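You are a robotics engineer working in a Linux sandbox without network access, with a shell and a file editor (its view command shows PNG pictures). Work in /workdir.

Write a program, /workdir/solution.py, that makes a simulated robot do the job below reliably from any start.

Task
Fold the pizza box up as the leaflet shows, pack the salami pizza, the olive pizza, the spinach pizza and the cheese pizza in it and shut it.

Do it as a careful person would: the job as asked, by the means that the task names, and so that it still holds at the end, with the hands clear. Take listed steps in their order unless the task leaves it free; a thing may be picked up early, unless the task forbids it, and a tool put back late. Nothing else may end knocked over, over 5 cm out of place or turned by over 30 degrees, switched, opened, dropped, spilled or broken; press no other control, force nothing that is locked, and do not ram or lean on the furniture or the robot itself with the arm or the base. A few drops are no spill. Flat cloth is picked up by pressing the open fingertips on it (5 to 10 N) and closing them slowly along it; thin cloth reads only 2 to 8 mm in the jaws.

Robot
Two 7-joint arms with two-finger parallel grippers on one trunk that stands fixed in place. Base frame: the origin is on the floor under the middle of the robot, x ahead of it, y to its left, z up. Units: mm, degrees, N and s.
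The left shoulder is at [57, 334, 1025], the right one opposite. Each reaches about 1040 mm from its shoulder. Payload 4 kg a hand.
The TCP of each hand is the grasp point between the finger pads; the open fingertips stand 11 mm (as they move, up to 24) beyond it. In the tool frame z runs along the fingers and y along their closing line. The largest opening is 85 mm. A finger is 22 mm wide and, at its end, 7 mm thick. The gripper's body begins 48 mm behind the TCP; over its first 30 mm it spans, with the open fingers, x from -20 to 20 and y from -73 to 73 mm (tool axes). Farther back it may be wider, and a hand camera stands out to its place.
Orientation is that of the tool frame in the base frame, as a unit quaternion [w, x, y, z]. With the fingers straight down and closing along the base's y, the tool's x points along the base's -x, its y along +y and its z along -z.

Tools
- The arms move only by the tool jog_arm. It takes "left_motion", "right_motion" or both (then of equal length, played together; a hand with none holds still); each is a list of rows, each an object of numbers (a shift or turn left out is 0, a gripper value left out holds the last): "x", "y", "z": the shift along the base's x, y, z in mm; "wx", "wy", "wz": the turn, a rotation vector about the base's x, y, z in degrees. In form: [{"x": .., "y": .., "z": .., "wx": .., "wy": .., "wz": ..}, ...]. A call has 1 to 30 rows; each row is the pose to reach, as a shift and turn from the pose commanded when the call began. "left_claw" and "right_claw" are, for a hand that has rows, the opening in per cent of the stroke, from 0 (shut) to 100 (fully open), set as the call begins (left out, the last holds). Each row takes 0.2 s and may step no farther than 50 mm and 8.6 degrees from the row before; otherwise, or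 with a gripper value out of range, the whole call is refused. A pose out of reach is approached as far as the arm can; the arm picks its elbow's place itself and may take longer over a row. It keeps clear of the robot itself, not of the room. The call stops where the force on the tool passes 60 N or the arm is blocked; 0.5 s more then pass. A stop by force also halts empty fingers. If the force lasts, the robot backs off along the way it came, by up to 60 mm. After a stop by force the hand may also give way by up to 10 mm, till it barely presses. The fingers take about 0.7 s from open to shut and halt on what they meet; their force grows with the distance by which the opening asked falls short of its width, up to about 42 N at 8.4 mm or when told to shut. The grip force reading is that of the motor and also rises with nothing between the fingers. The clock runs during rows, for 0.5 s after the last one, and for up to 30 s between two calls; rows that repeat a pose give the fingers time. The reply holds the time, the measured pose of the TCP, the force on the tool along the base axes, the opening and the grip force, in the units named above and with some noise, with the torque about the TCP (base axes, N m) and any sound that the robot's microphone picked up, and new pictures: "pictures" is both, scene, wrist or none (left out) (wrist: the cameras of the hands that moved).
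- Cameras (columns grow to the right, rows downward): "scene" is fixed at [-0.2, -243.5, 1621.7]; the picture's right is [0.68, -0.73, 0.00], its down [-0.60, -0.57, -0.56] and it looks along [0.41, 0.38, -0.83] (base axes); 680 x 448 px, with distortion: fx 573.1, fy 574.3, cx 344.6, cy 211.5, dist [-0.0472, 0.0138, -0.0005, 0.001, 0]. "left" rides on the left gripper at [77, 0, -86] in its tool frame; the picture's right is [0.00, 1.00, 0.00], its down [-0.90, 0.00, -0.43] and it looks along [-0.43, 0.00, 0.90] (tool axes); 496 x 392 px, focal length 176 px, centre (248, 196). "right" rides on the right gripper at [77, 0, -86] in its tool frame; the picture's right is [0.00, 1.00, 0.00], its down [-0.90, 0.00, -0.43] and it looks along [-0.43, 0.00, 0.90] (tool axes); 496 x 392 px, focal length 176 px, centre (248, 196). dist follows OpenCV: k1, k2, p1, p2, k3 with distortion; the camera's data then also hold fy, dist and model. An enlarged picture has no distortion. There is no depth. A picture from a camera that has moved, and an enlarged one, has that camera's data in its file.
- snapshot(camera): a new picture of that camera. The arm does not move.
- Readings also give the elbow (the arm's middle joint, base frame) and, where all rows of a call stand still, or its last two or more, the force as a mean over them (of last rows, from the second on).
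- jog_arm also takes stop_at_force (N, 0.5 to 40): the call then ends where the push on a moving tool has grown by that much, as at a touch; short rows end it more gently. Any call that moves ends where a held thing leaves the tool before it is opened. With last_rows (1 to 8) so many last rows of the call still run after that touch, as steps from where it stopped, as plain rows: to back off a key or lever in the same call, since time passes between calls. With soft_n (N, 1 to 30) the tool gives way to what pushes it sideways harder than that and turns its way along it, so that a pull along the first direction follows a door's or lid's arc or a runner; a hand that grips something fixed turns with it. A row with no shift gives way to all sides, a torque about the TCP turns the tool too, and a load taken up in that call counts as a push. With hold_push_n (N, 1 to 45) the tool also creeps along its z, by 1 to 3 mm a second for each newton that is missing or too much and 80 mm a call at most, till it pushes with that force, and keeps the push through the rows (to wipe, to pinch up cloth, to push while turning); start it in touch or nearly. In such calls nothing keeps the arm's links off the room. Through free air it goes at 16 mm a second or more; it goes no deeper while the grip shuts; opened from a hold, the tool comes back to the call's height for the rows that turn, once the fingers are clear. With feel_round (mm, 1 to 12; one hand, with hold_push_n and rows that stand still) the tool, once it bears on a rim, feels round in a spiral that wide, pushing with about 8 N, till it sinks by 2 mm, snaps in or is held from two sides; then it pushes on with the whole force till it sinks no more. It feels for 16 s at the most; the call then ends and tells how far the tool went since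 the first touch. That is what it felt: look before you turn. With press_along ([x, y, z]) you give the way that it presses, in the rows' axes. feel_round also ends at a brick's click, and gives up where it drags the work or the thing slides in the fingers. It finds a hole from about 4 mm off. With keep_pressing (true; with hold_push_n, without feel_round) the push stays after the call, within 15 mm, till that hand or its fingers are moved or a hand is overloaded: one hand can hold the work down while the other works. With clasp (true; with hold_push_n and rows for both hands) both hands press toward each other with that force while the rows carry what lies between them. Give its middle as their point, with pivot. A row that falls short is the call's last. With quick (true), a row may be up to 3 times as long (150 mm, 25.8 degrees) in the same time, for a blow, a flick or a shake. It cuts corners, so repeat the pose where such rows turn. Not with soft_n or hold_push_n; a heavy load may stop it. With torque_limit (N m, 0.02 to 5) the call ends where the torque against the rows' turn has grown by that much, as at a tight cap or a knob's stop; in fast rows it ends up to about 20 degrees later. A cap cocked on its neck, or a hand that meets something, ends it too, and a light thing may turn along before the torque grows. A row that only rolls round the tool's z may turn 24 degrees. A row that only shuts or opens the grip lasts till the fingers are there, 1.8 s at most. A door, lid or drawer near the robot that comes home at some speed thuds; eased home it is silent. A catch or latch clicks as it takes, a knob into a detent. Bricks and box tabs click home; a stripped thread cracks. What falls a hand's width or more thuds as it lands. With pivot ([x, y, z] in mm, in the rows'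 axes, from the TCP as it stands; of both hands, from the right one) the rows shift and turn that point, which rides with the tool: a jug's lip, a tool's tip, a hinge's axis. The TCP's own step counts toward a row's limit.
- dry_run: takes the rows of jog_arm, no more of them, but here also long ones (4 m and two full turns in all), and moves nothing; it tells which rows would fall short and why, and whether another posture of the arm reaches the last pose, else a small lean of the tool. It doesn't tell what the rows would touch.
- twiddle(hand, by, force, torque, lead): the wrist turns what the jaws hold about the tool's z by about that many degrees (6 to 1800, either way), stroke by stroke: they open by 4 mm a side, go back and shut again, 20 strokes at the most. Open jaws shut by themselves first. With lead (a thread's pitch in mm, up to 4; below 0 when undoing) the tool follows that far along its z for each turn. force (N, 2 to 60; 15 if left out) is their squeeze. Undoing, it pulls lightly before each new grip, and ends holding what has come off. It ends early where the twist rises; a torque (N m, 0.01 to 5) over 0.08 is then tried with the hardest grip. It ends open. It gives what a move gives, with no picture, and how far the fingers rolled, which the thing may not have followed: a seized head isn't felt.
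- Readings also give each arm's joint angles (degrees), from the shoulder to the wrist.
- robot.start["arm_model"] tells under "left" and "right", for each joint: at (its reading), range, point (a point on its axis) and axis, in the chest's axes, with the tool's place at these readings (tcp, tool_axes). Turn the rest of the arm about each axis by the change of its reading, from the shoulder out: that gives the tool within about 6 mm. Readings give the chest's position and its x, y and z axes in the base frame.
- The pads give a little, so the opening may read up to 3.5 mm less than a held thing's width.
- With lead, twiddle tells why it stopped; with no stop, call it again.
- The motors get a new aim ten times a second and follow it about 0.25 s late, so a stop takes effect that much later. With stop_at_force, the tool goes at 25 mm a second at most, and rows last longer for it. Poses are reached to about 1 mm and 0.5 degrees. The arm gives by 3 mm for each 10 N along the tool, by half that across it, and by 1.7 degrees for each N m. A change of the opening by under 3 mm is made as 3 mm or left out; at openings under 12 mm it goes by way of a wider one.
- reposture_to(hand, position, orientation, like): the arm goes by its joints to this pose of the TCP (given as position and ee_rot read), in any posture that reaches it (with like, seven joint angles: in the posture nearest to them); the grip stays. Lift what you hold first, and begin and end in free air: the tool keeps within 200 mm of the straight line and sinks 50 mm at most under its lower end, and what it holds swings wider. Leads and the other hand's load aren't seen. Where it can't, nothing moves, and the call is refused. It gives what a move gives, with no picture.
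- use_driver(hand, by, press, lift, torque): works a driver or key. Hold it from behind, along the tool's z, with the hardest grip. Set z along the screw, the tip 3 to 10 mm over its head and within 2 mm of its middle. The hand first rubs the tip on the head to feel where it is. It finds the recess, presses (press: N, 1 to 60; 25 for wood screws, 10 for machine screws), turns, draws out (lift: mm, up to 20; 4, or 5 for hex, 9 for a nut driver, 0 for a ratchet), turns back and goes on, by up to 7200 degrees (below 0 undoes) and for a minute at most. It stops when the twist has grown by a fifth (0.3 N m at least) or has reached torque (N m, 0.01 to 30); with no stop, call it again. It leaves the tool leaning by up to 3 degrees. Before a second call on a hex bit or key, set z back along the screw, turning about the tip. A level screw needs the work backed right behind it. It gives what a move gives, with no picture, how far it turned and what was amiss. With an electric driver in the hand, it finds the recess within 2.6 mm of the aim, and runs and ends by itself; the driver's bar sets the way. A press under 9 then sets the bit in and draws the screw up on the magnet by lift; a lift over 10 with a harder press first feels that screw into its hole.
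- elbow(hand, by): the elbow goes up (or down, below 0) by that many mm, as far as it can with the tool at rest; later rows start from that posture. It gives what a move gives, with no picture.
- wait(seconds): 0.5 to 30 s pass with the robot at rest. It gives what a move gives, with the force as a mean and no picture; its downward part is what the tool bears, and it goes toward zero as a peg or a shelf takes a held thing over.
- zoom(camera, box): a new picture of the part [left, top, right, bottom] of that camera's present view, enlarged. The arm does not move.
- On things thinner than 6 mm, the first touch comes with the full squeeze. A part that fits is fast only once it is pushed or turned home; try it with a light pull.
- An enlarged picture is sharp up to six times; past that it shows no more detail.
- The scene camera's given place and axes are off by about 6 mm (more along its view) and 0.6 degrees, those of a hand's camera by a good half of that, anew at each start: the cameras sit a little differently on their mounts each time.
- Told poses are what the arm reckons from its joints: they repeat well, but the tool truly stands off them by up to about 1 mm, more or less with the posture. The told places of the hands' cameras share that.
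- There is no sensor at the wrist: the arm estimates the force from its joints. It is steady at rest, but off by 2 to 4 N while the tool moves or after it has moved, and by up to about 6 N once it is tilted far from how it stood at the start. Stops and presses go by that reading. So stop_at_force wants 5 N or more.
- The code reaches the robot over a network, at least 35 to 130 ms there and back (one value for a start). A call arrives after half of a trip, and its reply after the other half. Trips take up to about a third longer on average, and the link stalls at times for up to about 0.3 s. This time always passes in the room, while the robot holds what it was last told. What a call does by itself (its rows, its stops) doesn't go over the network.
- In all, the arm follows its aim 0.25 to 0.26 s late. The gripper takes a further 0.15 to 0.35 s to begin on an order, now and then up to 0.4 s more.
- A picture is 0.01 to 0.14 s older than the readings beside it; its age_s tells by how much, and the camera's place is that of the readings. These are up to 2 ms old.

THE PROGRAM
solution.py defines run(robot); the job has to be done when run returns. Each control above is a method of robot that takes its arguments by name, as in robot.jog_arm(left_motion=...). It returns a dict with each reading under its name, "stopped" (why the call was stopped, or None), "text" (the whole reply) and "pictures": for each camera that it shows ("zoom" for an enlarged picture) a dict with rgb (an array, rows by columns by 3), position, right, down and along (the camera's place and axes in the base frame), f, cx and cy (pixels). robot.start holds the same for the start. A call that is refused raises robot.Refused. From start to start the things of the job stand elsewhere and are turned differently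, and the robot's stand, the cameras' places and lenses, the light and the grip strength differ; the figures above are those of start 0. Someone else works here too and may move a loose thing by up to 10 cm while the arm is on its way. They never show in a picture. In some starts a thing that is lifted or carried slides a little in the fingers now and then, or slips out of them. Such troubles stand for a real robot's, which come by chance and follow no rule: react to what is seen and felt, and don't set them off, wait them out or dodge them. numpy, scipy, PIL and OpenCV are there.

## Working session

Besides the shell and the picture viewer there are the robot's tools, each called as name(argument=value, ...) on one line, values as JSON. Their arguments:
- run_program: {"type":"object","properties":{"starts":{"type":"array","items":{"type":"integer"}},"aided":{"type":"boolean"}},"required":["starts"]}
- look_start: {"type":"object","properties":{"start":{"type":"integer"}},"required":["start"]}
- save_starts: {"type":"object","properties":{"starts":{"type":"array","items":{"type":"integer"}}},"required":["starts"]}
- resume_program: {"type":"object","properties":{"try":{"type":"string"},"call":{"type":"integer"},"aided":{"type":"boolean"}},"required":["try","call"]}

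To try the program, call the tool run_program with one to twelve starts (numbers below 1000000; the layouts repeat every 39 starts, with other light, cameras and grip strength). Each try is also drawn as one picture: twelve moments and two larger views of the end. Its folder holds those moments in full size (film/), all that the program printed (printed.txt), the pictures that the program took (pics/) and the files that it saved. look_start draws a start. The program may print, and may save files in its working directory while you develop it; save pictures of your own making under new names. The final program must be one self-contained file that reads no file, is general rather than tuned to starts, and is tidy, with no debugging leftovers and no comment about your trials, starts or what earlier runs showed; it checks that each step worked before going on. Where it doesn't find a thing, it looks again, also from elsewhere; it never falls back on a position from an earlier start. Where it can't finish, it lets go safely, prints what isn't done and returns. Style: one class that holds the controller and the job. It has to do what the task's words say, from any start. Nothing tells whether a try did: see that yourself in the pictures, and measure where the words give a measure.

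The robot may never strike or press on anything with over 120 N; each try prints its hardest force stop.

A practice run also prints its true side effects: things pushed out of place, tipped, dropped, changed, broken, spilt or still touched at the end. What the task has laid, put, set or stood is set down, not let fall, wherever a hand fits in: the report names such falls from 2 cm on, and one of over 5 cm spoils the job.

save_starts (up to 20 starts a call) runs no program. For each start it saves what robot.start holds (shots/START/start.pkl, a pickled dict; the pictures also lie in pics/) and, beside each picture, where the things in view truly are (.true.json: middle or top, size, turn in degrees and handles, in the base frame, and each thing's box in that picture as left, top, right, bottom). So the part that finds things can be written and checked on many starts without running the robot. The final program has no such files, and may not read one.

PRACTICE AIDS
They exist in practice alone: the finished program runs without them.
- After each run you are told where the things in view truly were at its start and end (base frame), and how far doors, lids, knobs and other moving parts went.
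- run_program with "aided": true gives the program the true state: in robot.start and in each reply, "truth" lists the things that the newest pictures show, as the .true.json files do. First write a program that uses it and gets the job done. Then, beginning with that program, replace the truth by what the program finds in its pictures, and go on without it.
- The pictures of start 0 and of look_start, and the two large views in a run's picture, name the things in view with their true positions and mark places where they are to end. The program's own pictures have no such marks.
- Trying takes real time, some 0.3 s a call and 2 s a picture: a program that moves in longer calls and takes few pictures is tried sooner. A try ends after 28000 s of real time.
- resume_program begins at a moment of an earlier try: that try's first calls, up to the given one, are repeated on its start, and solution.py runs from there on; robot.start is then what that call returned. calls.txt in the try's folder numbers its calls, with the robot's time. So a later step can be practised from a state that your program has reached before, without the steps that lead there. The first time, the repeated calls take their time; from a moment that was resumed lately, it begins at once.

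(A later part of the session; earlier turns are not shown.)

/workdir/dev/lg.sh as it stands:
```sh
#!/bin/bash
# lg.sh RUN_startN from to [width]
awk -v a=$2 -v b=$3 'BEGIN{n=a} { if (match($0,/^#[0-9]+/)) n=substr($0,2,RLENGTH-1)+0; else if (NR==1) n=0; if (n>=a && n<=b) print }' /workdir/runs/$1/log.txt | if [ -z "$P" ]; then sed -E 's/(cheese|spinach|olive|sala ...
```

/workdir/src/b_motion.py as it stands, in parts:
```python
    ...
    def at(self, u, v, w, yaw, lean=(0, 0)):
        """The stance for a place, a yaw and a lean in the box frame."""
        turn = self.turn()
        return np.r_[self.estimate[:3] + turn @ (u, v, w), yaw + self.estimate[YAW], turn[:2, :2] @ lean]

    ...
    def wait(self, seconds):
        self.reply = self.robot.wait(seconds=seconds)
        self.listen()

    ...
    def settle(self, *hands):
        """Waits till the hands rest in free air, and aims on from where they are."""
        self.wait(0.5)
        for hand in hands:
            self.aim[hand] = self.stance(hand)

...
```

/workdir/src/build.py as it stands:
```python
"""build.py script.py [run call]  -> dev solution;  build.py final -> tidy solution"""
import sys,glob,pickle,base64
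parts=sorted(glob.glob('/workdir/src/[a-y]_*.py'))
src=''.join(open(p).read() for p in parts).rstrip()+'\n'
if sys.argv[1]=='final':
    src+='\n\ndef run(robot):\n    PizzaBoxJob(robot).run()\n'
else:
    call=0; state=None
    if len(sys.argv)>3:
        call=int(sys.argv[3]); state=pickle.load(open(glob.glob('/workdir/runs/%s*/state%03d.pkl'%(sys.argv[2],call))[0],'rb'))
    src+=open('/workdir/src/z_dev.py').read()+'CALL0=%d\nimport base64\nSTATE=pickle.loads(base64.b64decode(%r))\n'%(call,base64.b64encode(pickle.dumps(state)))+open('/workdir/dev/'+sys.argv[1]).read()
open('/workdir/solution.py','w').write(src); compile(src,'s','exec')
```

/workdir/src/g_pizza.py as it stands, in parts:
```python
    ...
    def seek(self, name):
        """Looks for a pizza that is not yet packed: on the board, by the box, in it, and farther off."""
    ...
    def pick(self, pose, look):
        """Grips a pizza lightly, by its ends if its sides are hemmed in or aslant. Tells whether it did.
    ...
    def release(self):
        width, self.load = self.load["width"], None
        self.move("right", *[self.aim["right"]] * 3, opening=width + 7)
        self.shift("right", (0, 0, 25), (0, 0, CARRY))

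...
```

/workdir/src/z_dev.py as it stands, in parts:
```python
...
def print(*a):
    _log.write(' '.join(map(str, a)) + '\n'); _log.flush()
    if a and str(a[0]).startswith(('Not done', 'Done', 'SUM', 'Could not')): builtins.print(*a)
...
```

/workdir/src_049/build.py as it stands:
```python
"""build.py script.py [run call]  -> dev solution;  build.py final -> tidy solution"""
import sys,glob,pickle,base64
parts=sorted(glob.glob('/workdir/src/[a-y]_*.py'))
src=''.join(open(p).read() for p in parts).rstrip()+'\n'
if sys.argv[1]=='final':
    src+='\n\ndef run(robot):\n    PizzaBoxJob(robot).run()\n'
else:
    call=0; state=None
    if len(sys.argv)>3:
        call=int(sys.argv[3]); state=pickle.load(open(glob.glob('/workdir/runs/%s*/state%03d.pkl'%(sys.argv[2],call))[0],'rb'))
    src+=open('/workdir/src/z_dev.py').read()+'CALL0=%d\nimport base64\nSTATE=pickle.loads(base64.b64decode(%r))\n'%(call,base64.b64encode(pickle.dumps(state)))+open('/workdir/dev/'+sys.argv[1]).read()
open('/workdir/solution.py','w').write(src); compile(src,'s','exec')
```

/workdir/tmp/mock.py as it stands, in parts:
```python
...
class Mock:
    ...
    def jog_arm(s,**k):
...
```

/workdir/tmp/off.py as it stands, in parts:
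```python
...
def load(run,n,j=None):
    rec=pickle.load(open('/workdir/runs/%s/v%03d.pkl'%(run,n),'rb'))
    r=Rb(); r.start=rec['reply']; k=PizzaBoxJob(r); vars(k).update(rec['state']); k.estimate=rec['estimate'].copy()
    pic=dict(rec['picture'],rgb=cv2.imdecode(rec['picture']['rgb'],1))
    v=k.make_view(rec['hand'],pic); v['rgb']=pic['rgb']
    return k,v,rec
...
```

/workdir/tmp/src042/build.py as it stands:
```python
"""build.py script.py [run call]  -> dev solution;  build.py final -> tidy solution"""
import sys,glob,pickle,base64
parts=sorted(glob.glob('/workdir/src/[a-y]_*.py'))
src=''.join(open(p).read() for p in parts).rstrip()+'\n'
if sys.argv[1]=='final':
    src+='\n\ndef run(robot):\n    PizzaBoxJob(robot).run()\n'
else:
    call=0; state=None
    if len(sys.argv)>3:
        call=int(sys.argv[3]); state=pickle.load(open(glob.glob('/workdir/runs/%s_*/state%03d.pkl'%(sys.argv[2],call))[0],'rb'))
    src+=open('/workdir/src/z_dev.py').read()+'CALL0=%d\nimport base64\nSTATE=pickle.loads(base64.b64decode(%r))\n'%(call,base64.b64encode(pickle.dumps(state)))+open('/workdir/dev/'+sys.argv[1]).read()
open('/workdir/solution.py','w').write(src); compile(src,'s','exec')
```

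```bash
cd /workdir && P=1 dev/lg.sh 051_start0 653 745 170 | grep -v "see_pizzas" | awk '/^#/{ if ($0 ~ / 1(49|50|51|48)\.?[0-9]? -9/ && $0 ~ /o0.0/) next } {print}' | head -40; cat src/b_motion.py
```

```text
#653 968s sab R [36. -36.1 72.3 -89.9] F[-0.9 1.6 0.9] o58.9 g0 
#654 970s sab R [36.3 -35.9 137.9 -89.9] F[-1.4 2.5 1.8] o58.9 g0 
#655 970s sab R [36.3 -36.3 149.7 -89.9] F[-0.7 2.3 2.1] o58.9 g0 
 P#661 cheese [9.5 13.4 -49.3 -86. -21.5 19.5 18.]
#662 984s sab R [52.2 -118. 65.9 -87.5] F[-2. 2.2 1.8] o76.7 g0 
 C None 0.01
#665 988s sab R [51.4 -117.1 149.1 -87.5] F[-0.5] o76.7 g0 
 P#671 cheese [1.6 1.4 -21.8 -86.2 -23. 17.2 18.]
#672 1001s sab R [42.7 -129.3 73.1 2.2] F[0.4] o57.2 g0 
 C None 0.02
#675 1004s sab R [42.3 -129.2 150.8 1.9] F[-0.6 2.3 0.8] o57.2 g0 
 P#681 olive(!cheese pizza) [-4.6 1.2 -21.3 84. 19.2 17.2 18.]
 P#688 spinach [-2.2 0.2 -1.5 -3.2 14. 6. 0.]; cheese [16. 5.6 -29.8 86.5 -17.8 9.8 18.]
#689 1030s sab R [56.6 -124.7 66.8 -5.] F[-1.6 1.2 1.2] o56.7 g0 
 C [0. 6. 0. 5.] 0.19
#692 1032s sab R [58.5 -116.5 44.2 -5.] F[-2.1 0.2 15.8] o59.1 g8 
 T: cheese pizza [475, -5, 788] y180.0 t22 olive pizza [447, -23, 758] y-174.0 t180 front_wall=90
 T: cheese pizza [475, -5, 787] y180.0 t23
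 C [1. 1.2 0. -0.5] 0.19
#695 1034s sab R [60.3 -113.9 40.8 -0.6] F[0.9 2.5 29.1] o63.2 g19 
 T: cheese pizza [477, -7, 788] y-176.0 t32 olive pizza [447, -23, 757] y-174.0 t179 front_wall=89
#696 1036s sab R [60.5 -112.2 42.1 -0.7] F[-0.9 -0.1 8.3] o58.3 g2 stopped in row 3 (right hand): touch
 T: cheese pizza [476, -7, 786] y-179.0 t30
#697 1038s sab R [60.8 -112.9 145.7 -0.7] F[0.5] o56.7 g0 
 T: cheese pizza [475, -7, 788] y-180.0 t24 olive pizza [447, -22, 758] y-174.0 t180
#698 1041s sab R [90. -274.5 146. -92.1] F[0.3 0.7 1.9] o0.0 g33 
 P#703 olive(!cheese pizza) [-4.2 1. -23.8 83. 20. 9.8 24.]
 P#710 spinach [0.7 -1.6 7. -1.8 14.8 1.5 0.]
 T: back_wall=38
 P#717 salami [-0.6 -0.2 1.5 -0.5 4.5]; spinach [-1.4 -1.3 -3.8 2. 21.5 -8.2 0.]
 P#724 
 P#731 olive(!cheese pizza) [-13.7 1.9 -18.5 -87.2 -8. 0. 24.]
 P#738 
Could not the cheese pizza was not found
#740 1109s sab L [0.2 330.2 280.1 270.2 0.2 -14.9] F[-0.5 1. 0.1] o28.1 g0 
#741 1111s sab R [16.8 -381.4 150. -91.6] F[0.8 0.1 1.9] o14.0 g0 
real time 748.3232281208038 cpu 142.641607742
    # ---------------------------------------------------------------- the arms

    def __init__(self, robot):
        self.robot = robot
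        self.reply = robot.start
        self.rims = self.trace_rims()
        self.estimate = np.zeros(MOUNT["right"].stop)
        self.place = None  # where the box is to lie
        self.board = None  # the x of the first work place and the y of the board's edge
        self.pizzas = []  # the poses of the pizzas that were seen lately
        self.spots = []  # the poses in which pizzas have lain on the board
        self.packed = 0
        self.holder = None  # the hand that pins the card
        self.load = None  # how the right hand holds a pizza
        self.clicks = 0
        self.aim = {hand: np.zeros(6) for hand in HANDS}
        for hand in HANDS:
            self.aim[hand] = self.stance(hand)

    @staticmethod
    def direction(angle):
        return np.array([np.cos(np.radians(angle)), np.sin(np.radians(angle))])

    @staticmethod
    def orientation(stance):
        lean = Rotation.from_rotvec([stance[5], -stance[4], 0], degrees=True)
        return lean * Rotation.from_euler("z", stance[3], degrees=True) * DOWN

    @staticmethod
    def shortening(opening):
        """How far the fingertips stand back from where they are when shut."""
        return np.interp(opening, [0, 20, 42, 65, 85], [0, 0.3, 2.4, 6.8, 13])

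    def tcp(self, stance):
        return stance[:3] - self.orientation(stance).apply([0, 0, TIP])

    def stance(self, hand):
        """The measured stance of a hand."""
        turn = Rotation.from_quat(np.roll(self.reply[hand + "_ee_rot"], -1))
        fingers = turn.apply([0, 0, 1])
        level = np.hypot(*fingers[:2])
        lean = fingers[:2] / max(level, 1e-9) * np.degrees(np.arctan2(level, -fingers[2]))
        yaw = (self.orientation([0, 0, 0, 0, *lean]).inv() * turn).as_rotvec(degrees=True)[2] * -1
        yaw += 360 * round((self.aim[hand][3] - yaw) / 360)
        return np.r_[self.reply[hand + "_position"] + fingers * TIP, yaw, lean]

    def arm_spheres(self):
        """Spheres (middle, radius) that cover both hands and forearms."""
        for hand in HANDS:
            stance, half = self.stance(hand), self.reply[hand + "_opening"] / 2
            end = self.shortening(2 * half)
            parts = [((0, side * (half + out), -end - back), radius) for side in (-1, 1)
                     for out, back, radius in ((4, 6, 15), (5, 20, 16), (7, 34, 18), (14, 50, 22))]
            parts += [((0, side * (half / 2 + 28), -75), 26) for side in (-1, 1)]
            parts += [((0, 0, -back), radius) for back, radius in
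                      ((92, 32), (130, 48), (170, 58), (215, 55), (260, 55), (300, 55), (WRIST, 62))]
            parts += [((84, 0, -128), 30), ((60, 0, -184), 55)]
            turn = self.orientation(stance)
            for place, radius in parts:
                yield stance[:3] + turn.apply(place), radius
            for middle in np.linspace(stance[:3] - turn.apply([0, 0, WRIST]), self.reply[hand + "_elbow"], 7):
                yield middle, 62

    def turn(self):
        """The matrix that turns box directions into base directions."""
        return Rotation.from_euler("z", self.estimate[YAW], degrees=True).as_matrix()

    def at(self, u, v, w, yaw, lean=(0, 0)):
        """The stance for a place, a yaw and a lean in the box frame."""
        turn = self.turn()
        return np.r_[self.estimate[:3] + turn @ (u, v, w), yaw + self.estimate[YAW], turn[:2, :2] @ lean]

    def in_box(self, point):
        return (point[:3] - self.estimate[:3]) @ self.turn()

    def force(self, hand):
        return self.reply[hand + "_wrist_force"] @ self.turn()

    def by_corner(self, stance, opening, offset=0.0, toward=(1, 0)):
        """The stance that puts a finger's lowest corner, offset along the closing line, on that place."""
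        turn = self.orientation(stance)
        side = np.sign(turn.apply([0, 1, 0]) @ self.turn() @ (*toward, 0))
        lowest = -11 * np.clip(20 * turn.apply([1, 0, 0])[2], -1, 1)
        return stance - np.r_[turn.apply([lowest, side * offset, -self.shortening(opening)]), 0, 0, 0]

    def reaches(self, hand, stance):
        """Whether the wrist is neither too near to the shoulder in that stance, nor too far from it."""
        shoulder = np.add(self.reply["chest position"], (57, -334 * WORK_LEAN[hand], 0))
        return 258 < np.linalg.norm(stance[:3] - self.orientation(stance).apply([0, 0, WRIST]) - shoulder) < 720

    def least_lean(self, hand, lean, *places):
        """The least lean, from a given one on, with which a hand reaches places in the box frame."""
        while lean < 32 and not all(self.reaches(hand, self.at(*place, 0, (0, lean * WORK_LEAN[hand])))
                                    for place in places):
            lean += 2
        return lean

    def rows(self, start, way, step):
        """Splits a way (stations by hands by stance) into rows that the arms accept."""
        found = []
        for end in way:
            change = end - start
            far = max(np.linalg.norm(change[:, :3], axis=1).max(),
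                      *(np.linalg.norm(self.tcp(b) - self.tcp(a)) for a, b in zip(start, end)))
            count = int(max(far / step, np.linalg.norm(change[:, 3:], axis=1).max() / 7.5) - 1e-6) + 1
            found += list(np.linspace(start, end, count + 1)[1:])
            start = end
        return np.array(found)

    def move_both(self, ways, openings=None, step=40, **options):
        """Takes the hands through their stances together. Tells whether a touch ended it."""
        hands = list(ways)
        count = max(map(len, ways.values()))
        way = np.array([[ways[hand][min(i, len(ways[hand]) - 1)] for hand in hands] for i in range(count)], float)
        claws = {hand + "_claw": min(opening / 0.85, 100) for hand, opening in (openings or {}).items()}
        while len(way):
            start = np.array([self.aim[hand] for hand in hands])
            way = self.rows(start, way, step)
            sent = way[:min(30, np.sum(np.cumprod(np.abs(way - start)[:, :, 3].max(1) < 160)))]
            motions = {}
            for i, hand in enumerate(hands):
                origin, back = self.tcp(start[i]), self.orientation(start[i]).inv()
                motions[hand + "_motion"] = [
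                    dict(zip(("x", "y", "z", "wx", "wy", "wz"),
                             np.r_[self.tcp(row) - origin,
                                   (self.orientation(row) * back).as_rotvec(degrees=True)].tolist()))
                    for row in sent[:, i]]
            self.reply = self.robot.jog_arm(**motions, **claws, **options)
            self.listen()
            stop = self.reply["stopped"]
            short = "out of reach" in self.reply["text"]
            row = re.search(r"stopped in row (\d+)", self.reply["text"])
            done = min(int(row.group(1)), len(sent)) if stop and row else len(sent)
            for i, hand in enumerate(hands):
                self.aim[hand] = sent[done - 1, i]
                if stop or short or "hold_push_n" in options:
                    self.aim[hand] = self.stance(hand)
            if short:
                raise RuntimeError("a stance was out of reach")
            if stop and "as much as was asked" in stop:
                return True
            if stop and "left the tool" not in stop:
                raise RuntimeError("a move was stopped: " + stop)
            way = way[done:] if not stop or done < len(way) else way[-1:]
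        return False

    def move(self, hand, *way, opening=None, **options):
        return self.move_both({hand: way}, None if opening is None else {hand: opening}, **options)

    def shift(self, hand, *offsets, **options):
        """Moves a hand by offsets in the box frame, all from where it is now."""
        turn = self.turn()
        return self.move(hand, *[self.aim[hand] + np.r_[turn @ offset, 0, 0, 0] for offset in offsets], **options)

    def press(self, hand, force, way=(0, 0, -1), rows=6, **options):
        """Lets a hand creep along a box direction till it pushes with that force."""
        self.move(hand, *[self.aim[hand]] * rows, hold_push_n=force,
                  press_along=(self.turn() @ way).tolist(), **options)

    def wait(self, seconds):
        self.reply = self.robot.wait(seconds=seconds)
        self.listen()

    def listen(self):
        self.clicks += sum(line.count("click") for line in self.reply["text"].splitlines() if "heard" in line)

    def take_postures(self):
        """Brings both arms into the posture with the elbow up and outward, which has the turns to spare."""
        for hand, (stance, _) in POSTURES.items():
            x, y, _, *angles = self.aim[hand]
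            with contextlib.suppress(RuntimeError):
                self.move(hand, (min(x, 420), y, 1060, *angles), (*stance[:2], 1060, *stance[3:]), opening=85)
        for hand, (stance, joints) in POSTURES.items():
            with contextlib.suppress(self.robot.Refused):
                self.reply = self.robot.reposture_to(
                    hand=hand, position=self.tcp(np.array(stance, float)).tolist(), like=joints,
                    orientation=np.roll(self.orientation(stance).as_quat(), 1).tolist())
                self.aim[hand] = np.array(stance, float)
        self.settle(*HANDS)

    def settle(self, *hands):
        """Waits till the hands rest in free air, and aims on from where they are."""
        self.wait(0.5)
        for hand in hands:
            self.aim[hand] = self.stance(hand)

    def look(self, *hands):
        """Views from hands that stand in free air."""
        self.settle(*hands)
        return [self.make_view(hand, self.robot.snapshot(camera=hand)["pictures"][hand]) for hand in hands]
```

```bash
cd /workdir && for r in 047_start16 047_start36 049_start36 042_start27 042_start35 042_start9; do echo == $r; P=1 dev/lg.sh $r 340 900 150 | grep -B3 -A2 "LEFT" | grep -v "^ E#\|^ C\|^ P#" | tail -n 12 | head -12; done 2>/dev/null | head -70
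```

```text
== 047_start16
#493 754s pick R [80.7 -184.3 31.8 -2.2] F[-0.8 -0.5 1.2] o65.1 g0 
#494 757s pick R [80.7 -184.9 12.9 -2.3] F[-0.9] o65.1 g0 
#495 759s pick R [80.7 -184.4 12.7 -2.3] F[-0.4 -1. 1.3] o45.8 g3 stopped in row 4 (right hand): LEFT
#496 760s pick R [80.2 -184. 12.5 -2.3] F[-0.1 -1.8 2.4] o45.8 g3 
#497 761s set_in_box R [79. -184. 66.6 -2.3] F[-0.6] o45.8 g2 
--
#524 803s shut_lid L [0.4 52.5 41.9 180. 0.1 -10.3] F[-1.9 4.5 9.1] o86.8 g3 R [-0.3 -108.5 60.1 -90.1 0.2 35.1] F[1.] o0.0 g22 
 T: lid=81 back_wall=91
#525 806s shut_lid R [-0.2 -58.6 86.3 -90. 0.1 35.2] F[1.3 -1.1 0.5] o0.0 g21 
#526 807s shut_lid R [0.1 -59.1 75.8 -90.1 0.1 35.] F[1.2] o0.0 g22 stopped in row 4 (left hand): LEFT
 T: lid_flap=92 lid=86 back_wall=88
#527 811s shut_lid R [-0.1 -59. 51. -90. 0.2 35.2] F[-0.2 -1.9 9.6] o0.0 g26 
== 047_start36
#390 619s pick R [38.3 -184.2 31.1 5.4] F[-0.9 1.1 0.5] o65.2 g0 
#391 622s pick R [37.6 -183.3 11.9 5.4] F[-1.] o65.2 g0 
#392 624s pick R [37.6 -183.2 11.9 5.4] F[-0.2 1.6 0.3] o42.8 g0 
#393 625s set_in_box R [37.8 -183.1 19.8 5.4] F[-0.6] o46.3 g0 stopped in row 1 (right hand): LEFT
#394 626s set_in_box R [37.2 -183.7 67.4 5.4] F[-0.5] o44.8 g0 
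 T: olive pizza [530, -3, 806] y-82.0 t0
== 049_start36
#359 580s pick R [43.6 -270.1 30.9 3.1] F[-0.3 1.2 0.] o65.2 g0 
#360 582s pick R [43.2 -269.9 11.3 3.] F[-0.3 1.2 0.1] o65.2 g0 
#361 584s pick R [43.5 -269.9 12. 2.5] F[-0.3] o45.6 g3 stopped in row 4 (right hand): LEFT
#362 585s pick R [42.4 -270.3 11.9 3.] F[-0. 1.4 -0.7] o45.6 g2 
#363 586s set_in_box R [42.7 -270.2 67.2 3.] F[-0.5 1.5 -1.2] o45.6 g2 
--
 T: olive pizza [530, -2, 815] y-82.0 t0
 H#398 [-0.7 2.8] 2.4
#399 627s set_in_box R [7.3 -99.3 66.7 -30.8] F[-0.7 1.1 -1.2] o44.8 g0 stopped in row 6 (right hand): LEFT
 T: olive pizza [518, 58, 750] y-85.0 t0
#400 629s set_in_box R [-36.1 42.2 68. -90.2] F[0.1 1.2 -0.3] o44.8 g0 
== 042_start27
#404 628s pick R [-11.4 -181.6 12.4 -8.5] F[1.1 -0.7 4.3] o45.9 g3 
 T: spinach pizza [342, -76, 760] y81.0 t0
#405 630s set_in_box R [-11.7 -181.9 67.4 -8.3] F[1.6 -0.1 -2.2] o45.6 g2 stopped in row 3 (right hand): LEFT
 T: spinach pizza [341, -76, 810] y81.0 t0
#406 631s set_in_box R [-11.7 -181.9 67.4 -8.3] F[1.5 -0.1 -2.3] o45.6 g2 
--
 T: lid=74 Fback_ear=92 Nback_ear=92
#483 731s shut_lid L [-0.1 55.8 32.3 180. 0.2 -30.1] F[-5.6 6.6 8.7] o86.5 g3 R [-0.1 -85.7 56.8 -90. 0. 34.4] F[-0.5 -3.5 -0.6] o0.0 g21 
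 T: spinach pizza [392, 69, 753] y0.0 t0 lid_flap=111 lid=82 Fback_ear=90 Nback_ear=90
#484 732s shut_lid R [-0.3 -109.3 66.3 -90. 0. 35.1] F[-0.1 -0.1 -1.6] o0.0 g25 stopped in row 3 (left hand): LEFT
 T: lid_flap=91 lid=84
#485 734s shut_lid R [-0.9 -59. 88.5 -90. 0. 35.1] F[-0.6] o0.0 g25 
== 042_start35
 H#448 spinach [-0. 0.1] 1.9 True
#449 718s set_in_box R [35.7 -36. 28.7 -90.3] F[-0.2] o45.6 g2 
 T: spinach pizza [426, 163, 776] y-178.0 t0
#450 720s set_in_box R [35.6 -36.6 5.2 -90.3] F[-2.2 0.1 1.9] o45.6 g2 stopped in row 7 (right hand): LEFT
 T: spinach pizza [425, 163, 753] y-178.0 t0
#451 720s set_in_box R [35.6 -36.6 5.2 -90.3] F[-2.3 -0. 2.] o45.6 g2 
== 042_start9
#397 659s pick R [58.8 -275.7 31. -7.3] F[-1.5 -2.9 0.4] o65.1 g0 
#398 660s pick R [58.8 -275.6 11.1 -7.3] F[1.1 -1.5 -0.2] o65.1 g0 
#399 662s pick R [58.8 -275.6 11.5 -7.3] F[1.1 -1.7 0.1] o45.9 g3 stopped in row 4 (right hand): LEFT
#400 663s pick R [58.8 -275.6 11.5 -7.3] F[1.1 -1.6 0.1] o45.9 g2 
#401 664s set_in_box R [58.7 -275.4 66.9 -7.1] F[0.2 -1.4 -2.1] o45.9 g2 
```

```bash
cd /workdir && P=1 dev/lg.sh 047_start36 388 400 170 | head -30; echo; P=1 dev/lg.sh 049_start36 392 400 170; echo; grep -n "H#.*None" runs/04[2-9]_start*/log.txt | head; ls runs/047_start16 | head -20
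```

```text
#390 619s pick R [38.3 -184.2 31.1 5.4] F[-0.9 1.1 0.5] o65.2 g0 
#391 622s pick R [37.6 -183.3 11.9 5.4] F[-1.] o65.2 g0 
#392 624s pick R [37.6 -183.2 11.9 5.4] F[-0.2 1.6 0.3] o42.8 g0 
#393 625s set_in_box R [37.8 -183.1 19.8 5.4] F[-0.6] o46.3 g0 stopped in row 1 (right hand): LEFT
#394 626s set_in_box R [37.2 -183.7 67.4 5.4] F[-0.5] o44.8 g0 
 T: olive pizza [530, -3, 806] y-82.0 t0
 H#396 [0. 0.] 1.0
#397 631s set_in_box R [-36.7 42. 68. -89.6] F[0.3 0.2 -1.1] o44.8 g1 
 T: olive pizza [446, 219, 806] y-177.0 t0
 E#399 R [0.96] [484.1 179.3 739.8 2.3] err [-0.9 -0.7] near back ear 95(93), far back ear 95(92)
#400 633s set_in_box R [-35.2 42.3 68.2 -90.2] F[0.2 0.5 -1.] o44.8 g1 
 H#402 None 0.8

#393 619s pick R [33.8 -184.9 31.5 5.7] F[0.6] o65.7 g0 
#394 620s pick R [34.3 -185. 11.6 5.7] F[-0.3] o65.7 g0 
#395 622s pick R [34.6 -184.9 12.3 5.7] F[0.1 0.8 2.5] o45.6 g3 
#396 624s set_in_box R [34.6 -184.5 67.2 5.7] F[0.4 1.3 -0.7] o45.2 g2 
 T: olive pizza [530, -2, 815] y-82.0 t0
 C [-0.8 2.8] 0.18
 H#398 [-0.7 2.8] 2.4
#399 627s set_in_box R [7.3 -99.3 66.7 -30.8] F[-0.7 1.1 -1.2] o44.8 g0 stopped in row 6 (right hand): LEFT
 T: olive pizza [518, 58, 750] y-85.0 t0
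#400 629s set_in_box R [-36.1 42.2 68. -90.2] F[0.1 1.2 -0.3] o44.8 g0 
 E#402 R [0.96] [488. 180.7 740.1 2.6] err [0. -1.3] near back ear 95(93), far back ear 95(92)

runs/042_start27/log.txt:391:   H#408 spinach None 1.7 False
runs/047_start16/log.txt:363:   H#379 None 0.0
runs/047_start36/log.txt:382:   H#402 None 0.8
runs/049_start36/log.txt:396:   H#405 None 0.0
calls.txt
film
film.png
log.txt
pics
printed.txt
solution.py
state000.pkl
state026.pkl
state029.pkl
state038.pkl
state041.pkl
state049.pkl
state061.pkl
state072.pkl
state081.pkl
state089.pkl
state101.pkl
state112.pkl
state115.pkl
```

```bash
cd /workdir && P=1 dev/lg.sh 047_start16 365 380 170 | head -30; echo; P=1 dev/lg.sh 047_start36 384 389 170; grep -h "pick R" runs/04[2-9]_start*/log.txt | grep -E "o(3[0-9]|4[0-4])\.[0-9]" | cut -c1-150
```

```text
#365 605s seek R [71. -234.7 170.7 -0.5] F[-0.2] o0.0 g29 
 P#367 salami [-0.1 -1.7]; olive [-0.1 -1.5]; spinach [0.7 -1.2 -0.6 1.]; cheese [0.2 -1.]
#368 608s pick R [-42.6 -259.3 67.8 -8.2] F[-0.1] o65.5 g0 
 P#370 olive [1.2 -0.2]; salami [1.2 -1.]
#371 612s pick R [-40.3 -258.2 37.2 -8.6] F[-0.7] o65.5 g0 
 P#373 salami [1.4 -1.2]
#374 614s pick R [-40.6 -259. 31.9 -9.1] F[-0.9] o65.5 g0 
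#375 616s pick R [-40.8 -259.2 11.7 -9.1] F[-1.8 0.6 1.] o65.5 g0 
#376 618s pick R [-40.5 -259.5 12.1 -9.1] F[-2.4 0.4 3.6] o45.8 g3 
#377 620s set_in_box R [-40.7 -259.5 67. -9.1] F[-1.4] o44.8 g18 
 T: salami pizza [444, -77, 814] y-99.0 t0
 T: salami pizza [444, -77, 760] y-99.0 t0
 H#379 None 0.0
#380 623s release R [-40.6 -259.4 67. -9.1] F[-1.6] o58.1 g0 

#384 615s pick R [37.9 -185.1 68.5 5.9] F[0.5] o65.2 g0 
 P#386 olive [0.9 -0.]
#387 617s pick R [38.3 -183.4 36.6 5.9] F[-0.7] o65.2 g0 
 P#389 olive [0.4 -0.]
#485 760s pick R [ 143.1 -261.    11.9    3.8    0.    -0.1] F[1.4 1.1 1.7] o44.5 g3  
#408 669s pick R [ -13.5 -179.8   11.8   -9.9    0.1   -0.5] F[ 0.5 -0.5  1.4] o44.9 g3  
#392 624s pick R [  37.6 -183.2   11.9    5.4   -0.1   -0. ] F[-0.2  1.6  0.3] o42.8 g0  
#435 700s pick R [  50.6 -345.2   12.3    1.9    0.     0. ] F[0.9 0.6 3. ] o44.3 g3  
#349 595s pick R [ -20.8 -271.5   12.2    3.8   -0.1   -0. ] F[ 2.5 -0.3  4.4] o44.8 g3  
```

```bash
cd /workdir && cat > dev/g1.py <<'EOF'
def script(j):
    j.spots=[]; j.move("left", j.at(0, 330, 280, 270, (0, -15)))
    move=j.move
    for name,pre in (('salami',65),('spinach',52)):
        def sab(hand,*way,**k):
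            if k.get('opening')==45:
                out=[]
                for i in range(14):
                    move(hand,*way,opening=pre)
                    r=j.robot.robot.jog_arm(right_motion=[{'x':0.6*(-1)**i}],right_claw=45/.85); o=['%.1f/%.1f'%(r['right_opening'],r['right_grip_force'])+('L' if r['stopped'] else '')]
                    r=j.robot.robot.wait(seconds=.5); o.append('%.1f/%.1f'%(r['right_opening'],r['right_grip_force']))
                    out.append('>'.join(o))
                print('SUM',name,pre,' '.join(out))
            return move(hand,*way,**k)
        j.move=sab
        j.pick(j.seek(name),True); j.release()
EOF
python3 src/build.py g1.py 049_start0 356
```

```text
(no output)
```

resume_program(try="049_start0", call=356)

```text
start 0: the program ran to its end; ended at 735 s after 121 calls; force stops 0; side effects: pz spinach broken; picture: runs/052_start0/film.png
truly, at the start (base frame, mm): pizza box middle [486.0, 268.0, 741.0], turned 2.0 degrees; salami pizza middle [407.0, -132.0, 760.0], turned -92.0 degrees; pizza box inside top [486.0, 269.0, 743.0], turned 2.0 degrees; olive pizza middle [405.0, -48.0, 760.0], turned -90.0 degrees; spinach pizza middle [521.0, -129.0, 760.0], turned -88.0 degrees; cheese pizza middle [519.0, -45.0, 760.0], turned -86.0 degrees; serving board middle [463.0, -88.0, 745.0], turned -89.0 degrees; pizza box left side middle [371.0, 263.0, 741.0], turned to 0.0 degrees (shut 90.0, open 0.0); pizza box back wall middle [482.0, 388.0, 741.0], turned to -0.0 degrees (shut 90.0, open 0.0); green shaker lid middle [720.0, -50.0, 820.0], turned -90.0 degrees; pizza box front wall middle [491.0, 147.0, 741.0], turned to -0.0 degrees (shut 90.0, open 0.0); pizza box right side middle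 [602.0, 272.0, 741.0], turned to 0.0 degrees (shut 90.0, open 0.0); pizza box left back ear middle [366.0, 383.0, 741.0], turned to 0.0 degrees (shut 90.0, open 0.0); pizza box wall top middle [492.0, 120.0, 741.0], turned to -0.0 degrees (shut 90.0, open 0.0); pizza box left front ear middle [376.0, 141.0, 741.0], turned to -0.0 degrees (shut 90.0, open 0.0); pizza box right back ear middle [597.0, 392.0, 741.0], turned to 0.0 degrees (shut 90.0, open 0.0)
truly, at the end (base frame, mm): pizza box middle [431.0, 122.0, 741.0], turned 2.0 degrees; salami pizza middle [406.0, -132.0, 760.0], turned -92.0 degrees; pizza box inside top [431.0, 124.0, 743.0], turned 2.0 degrees; olive pizza middle [405.0, -48.0, 760.0], turned -90.0 degrees; spinach pizza middle [522.0, -129.0, 760.0], turned -88.0 degrees; cheese pizza middle [519.0, -45.0, 760.0], turned -86.0 degrees; serving board middle [463.0, -88.0, 745.0], turned -89.0 degrees; pizza box lid flap middle [423.0, 397.0, 906.0], turned to 56.0 degrees (shut 90.0, open 0.0); pizza box wall top middle [433.0, 29.0, 790.0], turned to 88.4 degrees (shut 90.0, open 0.0); pizza box front wall middle [433.0, 25.0, 766.0], turned to 89.4 degrees (shut 90.0, open 0.0); pizza box inner wall middle [433.0, 32.0, 766.0], turned to 90.8 degrees (shut 90.0, open 0.0); green shaker lid middle [720.0, -50.0, 820.0], turned -90.0 degrees; oregano shaker middle [720.0, -50.0, 776.0], turned -90.0 degrees; pizza box lid middle [425.0, 327.0, 829.0], turned to -0.4 degrees (shut 90.0, open 0.0); pizza box left lid wing middle [340.0, 316.0, 846.0], turned to 95.8 degrees (shut 90.0, open 0.0); pizza box right lid wing middle [510.0, 320.0, 846.0], turned to 97.0 degrees (shut 90.0, open 0.0)
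truly, parts that move: pizza box left side turns from 90 (shut) to 0 (open) degrees: 0 at the start, 0 to 89.2 on the way, 89.2 at the end; pizza box back wall turns from 90 (shut) to 0 (open) degrees: -0 at the start, -0 to 39.3 on the way, 39.3 at the end; pizza box front wall turns from 90 (shut) to 0 (open) degrees: -0 at the start, -0 to 89.4 on the way, 89.4 at the end; pizza box right side turns from 90 (shut) to 0 (open) degrees: 0 at the start, 0 to 89.2 on the way, 89.2 at the end; pizza box left back ear turns from 90 (shut) to 0 (open) degrees: 0 at the start, 0 to 93.5 on the way, 93.5 at the end; pizza box wall top turns from 90 (shut) to 0 (open) degrees: -0 at the start, -0 to 88.4 on the way, 88.4 at the end; pizza box left front ear turns from 90 (shut) to 0 (open) degrees: -0 at the start, -0 to -0 on the way, -0 at the end; pizza box right back ear turns from 90 (shut) to 0 (open) degrees: 0 at the start, 0 to 93 on the way, 93 at the end
SUM salami 65 45.6/2.1>45.6/2.5 45.6/2.7L>45.6/1.9 45.6/2.1L>45.6/1.8 45.6/1.9L>45.6/2.2 45.1/2.1>45.6/1.9 45.6/2.8L>45.6/2.4 48.3/0.7L>45.6/1.6 45.6/2.7L>45.6/2.1 48.9/0.0L>45.6/3.1 45.9/1.8>45.6/2.0 45.6/1.3>45.6/1.4 45.1/0.6>45.6/2.1 45.6/2.7L>45.6/2.4 45.6/2.2L>45.6/2.0
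SUM spinach 52 45.6/2.3>45.6/2.4 45.1/1.2L>44.8/1.1 45.1/0.9>45.1/1.2 45.6/1.2>45.6/1.0 43.5/1.9>43.5/1.4 44.0/1.3>44.0/1.0 45.6/1.1>45.1/1.5 45.6/0.2L>45.9/0.6 45.1/1.0>45.1/1.2 45.6/1.2>45.6/1.8 43.5/1.4>43.5/1.8 44.0/1.8>44.0/1.3 45.1/0.8>45.1/1.1 45.6/1.3>45.6/0.9
```

```bash
cd /workdir && cat > dev/g1.py <<'EOF'
def script(j):
    R=j.robot.robot; j.spots=[]; j.move("left", j.at(0, 330, 280, 270, (0, -15)))
    fmt=lambda r:'%.1f/%.1f'%(r['right_opening'],r['right_grip_force'])+('L' if r['stopped'] else '')
    for pre in (65,52):
        out=[]
        for i in range(25):
            R.jog_arm(right_motion=[{'x':0}]*2,right_claw=pre/.85)
            r=R.jog_arm(right_motion=[{'x':2*(-1)**i}],right_claw=45/.85); t=r['time_s']
            r2=R.wait(seconds=.5); out.append(fmt(r)+'>'+fmt(r2))
        print('AIR',pre,' '.join(out))
    move=j.move
    for name,pre,to in (('salami',65,45),('spinach',58,45),('olive',52,45),('cheese',65,47)):
        def sab(hand,*way,**k):
            if k.get('opening')==45:
                out=[]
                for i in range(30):
                    r0=R.jog_arm(right_motion=[{'x':0}]*4,right_claw=pre/.85); r1=R.wait(seconds=.5)
                    r=R.jog_arm(right_motion=[{'x':0}]*4,right_claw=to/.85); r2=R.wait(seconds=.5)
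                    out.append('(%.0f%s)%.1fs '%(r1['right_opening'],'L' if r0['stopped'] else '',r['time_s']-r1['time_s'])+fmt(r)+'>'+fmt(r2))
                print('PIZ',name,pre,to,' '.join(out)); j.settle('right'); return
            return move(hand,*way,**k)
        j.move=sab
        j.pick(j.seek(name),True); j.release()
EOF
python3 src/build.py g1.py 049_start0 356
```

```text
(no output)
```

resume_program(try="049_start0", call=356)

```text
start 0: the program ran to its end; ended at 1528 s after 703 calls; force stops 0; side effects: pz olive broken; pz spinach broken; picture: runs/053_start0/film.png
truly, at the start (base frame, mm): pizza box middle [486.0, 268.0, 741.0], turned 2.0 degrees; salami pizza middle [407.0, -132.0, 760.0], turned -92.0 degrees; pizza box inside top [486.0, 269.0, 743.0], turned 2.0 degrees; olive pizza middle [405.0, -48.0, 760.0], turned -90.0 degrees; spinach pizza middle [521.0, -129.0, 760.0], turned -88.0 degrees; cheese pizza middle [519.0, -45.0, 760.0], turned -86.0 degrees; serving board middle [463.0, -88.0, 745.0], turned -89.0 degrees; pizza box left side middle [371.0, 263.0, 741.0], turned to 0.0 degrees (shut 90.0, open 0.0); pizza box back wall middle [482.0, 388.0, 741.0], turned to -0.0 degrees (shut 90.0, open 0.0); green shaker lid middle [720.0, -50.0, 820.0], turned -90.0 degrees; pizza box front wall middle [491.0, 147.0, 741.0], turned to -0.0 degrees (shut 90.0, open 0.0); pizza box right side middle [602.0, 272.0, 741.0], turned to 0.0 degrees (shut 90.0, open 0.0); pizza box left back ear middle [366.0, 383.0, 741.0], turned to 0.0 degrees (shut 90.0, open 0.0); pizza box wall top middle [492.0, 120.0, 741.0], turned to -0.0 degrees (shut 90.0, open 0.0); pizza box left front ear middle [376.0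, 141.0, 741.0], turned to -0.0 degrees (shut 90.0, open 0.0); pizza box right back ear middle [597.0, 392.0, 741.0], turned to 0.0 degrees (shut 90.0, open 0.0)
truly, at the end (base frame, mm): pizza box middle [431.0, 122.0, 741.0], turned 2.0 degrees; salami pizza middle [407.0, -131.0, 760.0], turned -92.0 degrees; pizza box inside top [431.0, 124.0, 743.0], turned 2.0 degrees; olive pizza middle [404.0, -47.0, 760.0], turned -90.0 degrees; spinach pizza middle [523.0, -127.0, 760.0], turned -88.0 degrees; cheese pizza middle [520.0, -45.0, 760.0], turned -86.0 degrees; serving board middle [463.0, -89.0, 745.0], turned -89.0 degrees; pizza box wall top middle [433.0, 29.0, 790.0], turned to 88.4 degrees (shut 90.0, open 0.0); pizza box front wall middle [433.0, 25.0, 766.0], turned to 89.4 degrees (shut 90.0, open 0.0); pizza box inner wall middle [433.0, 32.0, 766.0], turned to 90.8 degrees (shut 90.0, open 0.0); pizza box lid flap middle [423.0, 397.0, 906.0], turned to 56.0 degrees (shut 90.0, open 0.0); pizza box right side middle [523.0, 125.0, 766.0], turned to 89.2 degrees (shut 90.0, open 0.0); green shaker lid middle [720.0, -50.0, 820.0], turned -90.0 degrees; oregano shaker middle [720.0, -50.0, 776.0], turned -90.0 degrees; pizza box lid middle [425.0, 327.0, 829.0], turned to -0.4 degrees (shut 90.0, open 0.0); pizza box left side middle [339.0, 120.0, 766.0], turned to 89.2 degrees (shut 90.0, open 0.0)
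truly, parts that move: pizza box left side turns from 90 (shut) to 0 (open) degrees: 0 at the start, 0 to 89.2 on the way, 89.2 at the end; pizza box back wall turns from 90 (shut) to 0 (open) degrees: -0 at the start, -0 to 39.3 on the way, 39.3 at the end; pizza box front wall turns from 90 (shut) to 0 (open) degrees: -0 at the start, -0 to 89.4 on the way, 89.4 at the end; pizza box right side turns from 90 (shut) to 0 (open) degrees: 0 at the start, 0 to 89.2 on the way, 89.2 at the end; pizza box left back ear turns from 90 (shut) to 0 (open) degrees: 0 at the start, 0 to 93.5 on the way, 93.5 at the end; pizza box wall top turns from 90 (shut) to 0 (open) degrees: -0 at the start, -0 to 88.4 on the way, 88.4 at the end; pizza box left front ear turns from 90 (shut) to 0 (open) degrees: -0 at the start, -0 to -0 on the way, -0 at the end; pizza box right back ear turns from 90 (shut) to 0 (open) degrees: 0 at the start, 0 to 93 on the way, 93 at the end
```

```bash
cd /workdir && grep -h "^AIR\|^PIZ" runs/053_start0/log.txt
```

```text
AIR 65 44.8/0.0>44.8/0.2 44.8/0.1>44.8/0.0 44.8/0.1>44.8/0.1 44.8/0.0>44.8/0.1 44.8/0.0>44.8/0.0 44.8/0.0>44.8/0.0 44.8/0.1>44.8/0.1 44.8/0.0>44.8/0.1 44.8/0.0>44.8/0.1 44.8/0.1>44.8/0.0 44.8/0.1>44.8/0.0 44.8/0.1>44.8/0.0 44.8/0.0>44.8/0.0 44.8/0.2>44.8/0.1 44.8/0.1>44.8/0.2 44.8/0.0>44.8/0.0 44.8/0.1>44.8/0.0 44.8/0.0>44.8/0.1 44.8/0.2>44.8/0.0 44.8/0.1>44.8/0.1 44.8/0.1>44.8/0.0 44.8/0.0>44.8/0.1 44.8/0.1>44.8/0.2 44.8/0.0>44.8/0.0 44.8/0.0>44.8/0.1
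AIR 52 44.8/0.1>44.8/0.1 44.8/0.0>44.8/0.1 44.8/0.0>44.8/0.0 44.8/0.1>44.8/0.1 44.8/0.1>44.8/0.1 44.8/0.0>44.8/0.0 44.8/0.1>44.8/0.0 44.8/0.0>44.8/0.0 44.8/0.1>44.8/0.1 44.8/0.1>44.8/0.0 44.8/0.0>44.8/0.1 44.8/0.0>44.8/0.0 44.8/0.2>44.8/0.0 44.8/0.1>44.8/0.1 44.8/0.1>44.8/0.1 44.8/0.0>44.8/0.1 44.8/0.1>44.8/0.0 44.8/0.0>44.8/0.1 44.8/0.1>44.8/0.0 44.8/0.0>44.8/0.0 44.8/0.1>44.8/0.2 44.8/0.1>44.8/0.1 44.8/0.0>44.8/0.2 44.8/0.0>44.8/0.1 44.8/0.0>44.8/0.1
PIZ salami 65 45 (66)2.3s 45.6/1.7>45.6/1.6 (66)2.3s 45.6/2.4L>45.6/2.1 (66)2.2s 45.6/2.3L>45.6/2.4 (66)2.2s 46.7/7.3L>45.6/2.2 (66)2.0s 45.6/2.2L>45.6/1.8 (66)1.9s 45.6/2.3>45.6/2.8 (65)2.5s 45.9/2.4>45.9/2.2 (65)1.7s 45.6/2.6>45.6/2.3 (65)2.2s 45.6/1.9L>45.6/1.9 (66)2.0s 45.6/2.1L>45.6/1.6 (65)2.1s 45.6/2.3L>45.6/2.2 (65)2.0s 45.6/2.1L>45.6/1.9 (65)2.2s 45.6/2.4L>45.6/2.0 (65)2.9s 45.9/0.7L>45.6/1.1 (66)1.8s 43.5/1.6>43.5/1.9 (66)1.9s 44.0/1.6>44.0/1.4 (66)1.7s 45.1/1.4>45.1/2.3 (65)1.7s 45.1/1.4>45.1/0.8 (65)2.0s 45.6/2.1L>45.1/0.8 (65)1.7s 45.6/1.4>45.6/1.5 (66)1.7s 43.5/1.6>43.5/1.5 (66)2.4s 44.8/1.5>44.8/1.7 (65)1.7s 45.1/0.8>45.1/1.6 (65)2.0s 45.6/1.3>45.6/0.5 (66)1.8s 43.5/1.6>43.5/1.3 (66)1.7s 45.1/0.9>45.1/1.2 (65)1.7s 45.1/1.3>45.1/1.5 (65)2.4s 45.1/1.8L>44.8/1.0 (65)1.9s 45.1/1.2>45.1/0.8 (65)2.0s 45.6/1.1>45.6/1.7
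PIZ spinach 58 45 (58)1.7s 45.9/1.9>45.9/2.3 (58)1.7s 45.6/2.2>45.6/2.4 (58)2.2s 45.6/2.0>45.6/1.7 (58)2.1s 48.3/0.3L>45.6/2.5 (58)1.8s 44.3/3.1>44.3/2.5 (58)1.9s 45.9/2.3>45.9/2.2 (59)1.9s 45.6/2.9>45.6/3.0 (58)1.8s 45.9/2.0>45.9/2.5 (58)1.7s 45.6/2.0>45.6/2.1 (58)2.0s 45.6/2.1L>45.6/2.3 (58)1.7s 44.3/3.3>44.3/2.8 (58)1.8s 45.6/2.5>45.6/2.3 (59)1.7s 45.6/2.7>45.6/2.6 (58)1.8s 45.9/1.8>45.9/2.4 (58)2.0s 45.6/2.0>45.6/2.6 (58)1.9s 45.6/2.8L>45.6/2.2 (58)2.0s 48.9/0.1L>45.6/2.0 (58)1.7s 44.3/3.2>44.3/3.1 (58)1.8s 45.6/2.5>45.6/2.2 (58)2.2s 45.6/0.1L>45.9/0.8 (58)1.7s 45.1/1.1>45.1/0.8 (58)1.7s 45.1/0.7>45.1/1.2 (58)1.9s 45.9/0.1L>45.6/1.4 (58)1.8s 43.5/1.1>43.5/1.6 (58)1.9s 45.1/0.7>45.1/1.3 (58)1.8s 45.1/1.0>45.1/0.7 (58)2.0s 45.6/1.0L>45.1/1.0 (58)1.8s 45.6/1.5>45.1/1.0 (58)1.8s 45.1/1.3L>44.8/0.9 (58)1.8s 45.1/1.6>45.1/1.4
PIZ olive 52 45 (52)1.8s 45.9/2.4>45.9/2.3 (52)1.7s 45.6/2.3>45.6/1.8 (52)1.7s 45.9/1.9>45.9/2.9 (52)1.8s 45.6/2.1>45.6/2.1 (52)2.2s 45.6/1.6>45.6/2.2 (52)1.7s 44.0/2.7>44.0/3.4 (52)2.2s 45.6/1.7>45.6/2.4 (52)1.7s 44.0/3.0>44.0/2.8 (52)1.8s 45.6/2.4>45.6/2.4 (52)2.0s 45.1/1.1L>44.8/1.6 (52)1.7s 45.1/1.2>45.1/1.5 (52)1.8s 45.6/1.1>45.6/1.0 (52)1.9s 43.5/1.3>43.5/1.8 (53)1.6s 45.1/1.0>45.1/1.5 (52)1.8s 45.1/1.3>45.1/1.2 (52)1.7s 45.6/0.8>45.6/0.8 (52)2.0s 44.0/0.9>44.0/1.0 (52)1.7s 45.1/0.8>45.1/1.4 (52)1.5s 45.6/0.9>45.6/0.6 (52)1.7s 43.5/1.3>43.5/1.8 (52)1.7s 42.4/1.8>42.4/2.2 (52)1.8s 45.6/1.1>45.6/1.6 (52)2.0s 43.5/1.5>43.5/1.5 (52)1.9s 43.5/1.4>43.5/1.4 (53)1.7s 45.1/1.3>44.8/1.1 (52)1.8s 45.1/0.6>45.1/0.6 (52)1.8s 45.6/1.0>45.6/0.3 (52)1.7s 43.5/2.0>43.5/2.0 (52)2.0s 43.5/1.5>43.5/1.5 (52)2.0s 42.4/1.9>42.4/2.0
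PIZ cheese 65 47 (65)1.9s 47.5/1.6>47.5/1.3 (66)1.8s 45.6/1.6>45.6/2.1 (66)1.9s 45.9/1.6>45.9/1.8 (65)1.7s 47.2/1.7>47.2/1.2 (65)1.8s 47.5/1.6>47.5/1.6 (66)1.8s 45.9/1.5>45.9/1.7 (66)1.9s 47.2/0.9>47.2/1.2 (65)1.7s 47.5/1.3>47.5/1.3 (66)1.9s 45.6/1.4>45.6/1.7 (66)1.9s 45.6/2.7>45.9/2.3 (66)1.7s 47.2/2.1>47.2/1.6 (65)2.0s 47.5/1.2>47.5/1.0 (66)1.9s 45.9/1.8>45.9/1.8 (66)2.0s 47.2/1.4>47.2/1.3 (65)1.7s 47.5/1.4>47.5/1.4 (66)2.0s 50.0/0.1L>47.2/1.2 (65)1.8s 47.2/1.4>47.2/1.5 (65)1.7s 47.5/1.6>47.5/1.5 (66)1.7s 45.9/1.9>45.9/2.2 (65)1.8s 47.5/1.2>47.5/1.1 (65)1.9s 47.2/2.2L>47.2/0.9 (65)1.8s 47.5/1.1>47.5/1.1 (65)2.1s 50.0/0.0L>47.5/1.6 (66)1.9s 47.2/1.3>47.2/1.3 (65)1.8s 47.5/1.7>47.5/1.2 (65)2.3s 48.1/0.5L>47.5/1.2 (66)2.1s 45.9/1.0>45.9/1.3 (65)1.7s 47.2/1.1>47.2/1.4 (65)1.8s 47.5/1.0>47.5/0.8 (66)2.1s 45.6/1.7>45.6/1.0
```

```bash
cd /workdir
cat > dev/g1.py <<'EOF'
def script(j):
    R=j.robot.robot; j.spots=[]; j.move("left", j.at(0, 330, 280, 270, (0, -15)))
    move=j.move
    for name,pre,to in (('salami',65,47),('spinach',65,48),('olive',65,49),('cheese',52,48.5)):
        def sab(hand,*way,**k):
            if k.get('opening')==45:
                out=[]
                for i in range(70):
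                    r0=R.jog_arm(right_motion=[{'x':0}]*4,right_claw=pre/.85)
                    r=R.jog_arm(right_motion=[{'x':0}]*4,right_claw=to/.85); r2=R.wait(seconds=.5)
                    out.append((r['right_opening'],r['right_grip_force'],bool(r['stopped']),r2['right_opening'],r2['right_grip_force']))
                a=np.array(out,float)
                print('PIZ',name,pre,to,'LEFT',a[:,2].sum(),'first min/max',a[:,0].min(),a[:,0].max(),'fmax',a[:,1].max(),'final',*np.unique(a[:,3],return_counts=True),'force by tens',a[:,4].reshape(-1,10).mean(1),'min',np.sort(a[:,4])[:6]); j.settle('right'); return
            return move(hand,*way,**k)
        j.move=sab
        j.pick(j.seek(name),True); j.release()
EOF
python3 src/build.py g1.py 049_start0 356
python3 - <<'EOF'
import glob,json
s=set()
for f in glob.glob('/workdir/shots/*/pics/*.true.json'):
    t=json.load(open(f)); t=t.get('things',t) if isinstance(t,dict) else t
    for x in t:
        if x['name'].endswith(' pizza'): s.add(tuple(x.get('size')))
print(s)
EOF
```

```text
{(51.0, 71.0, 19.0)}
```

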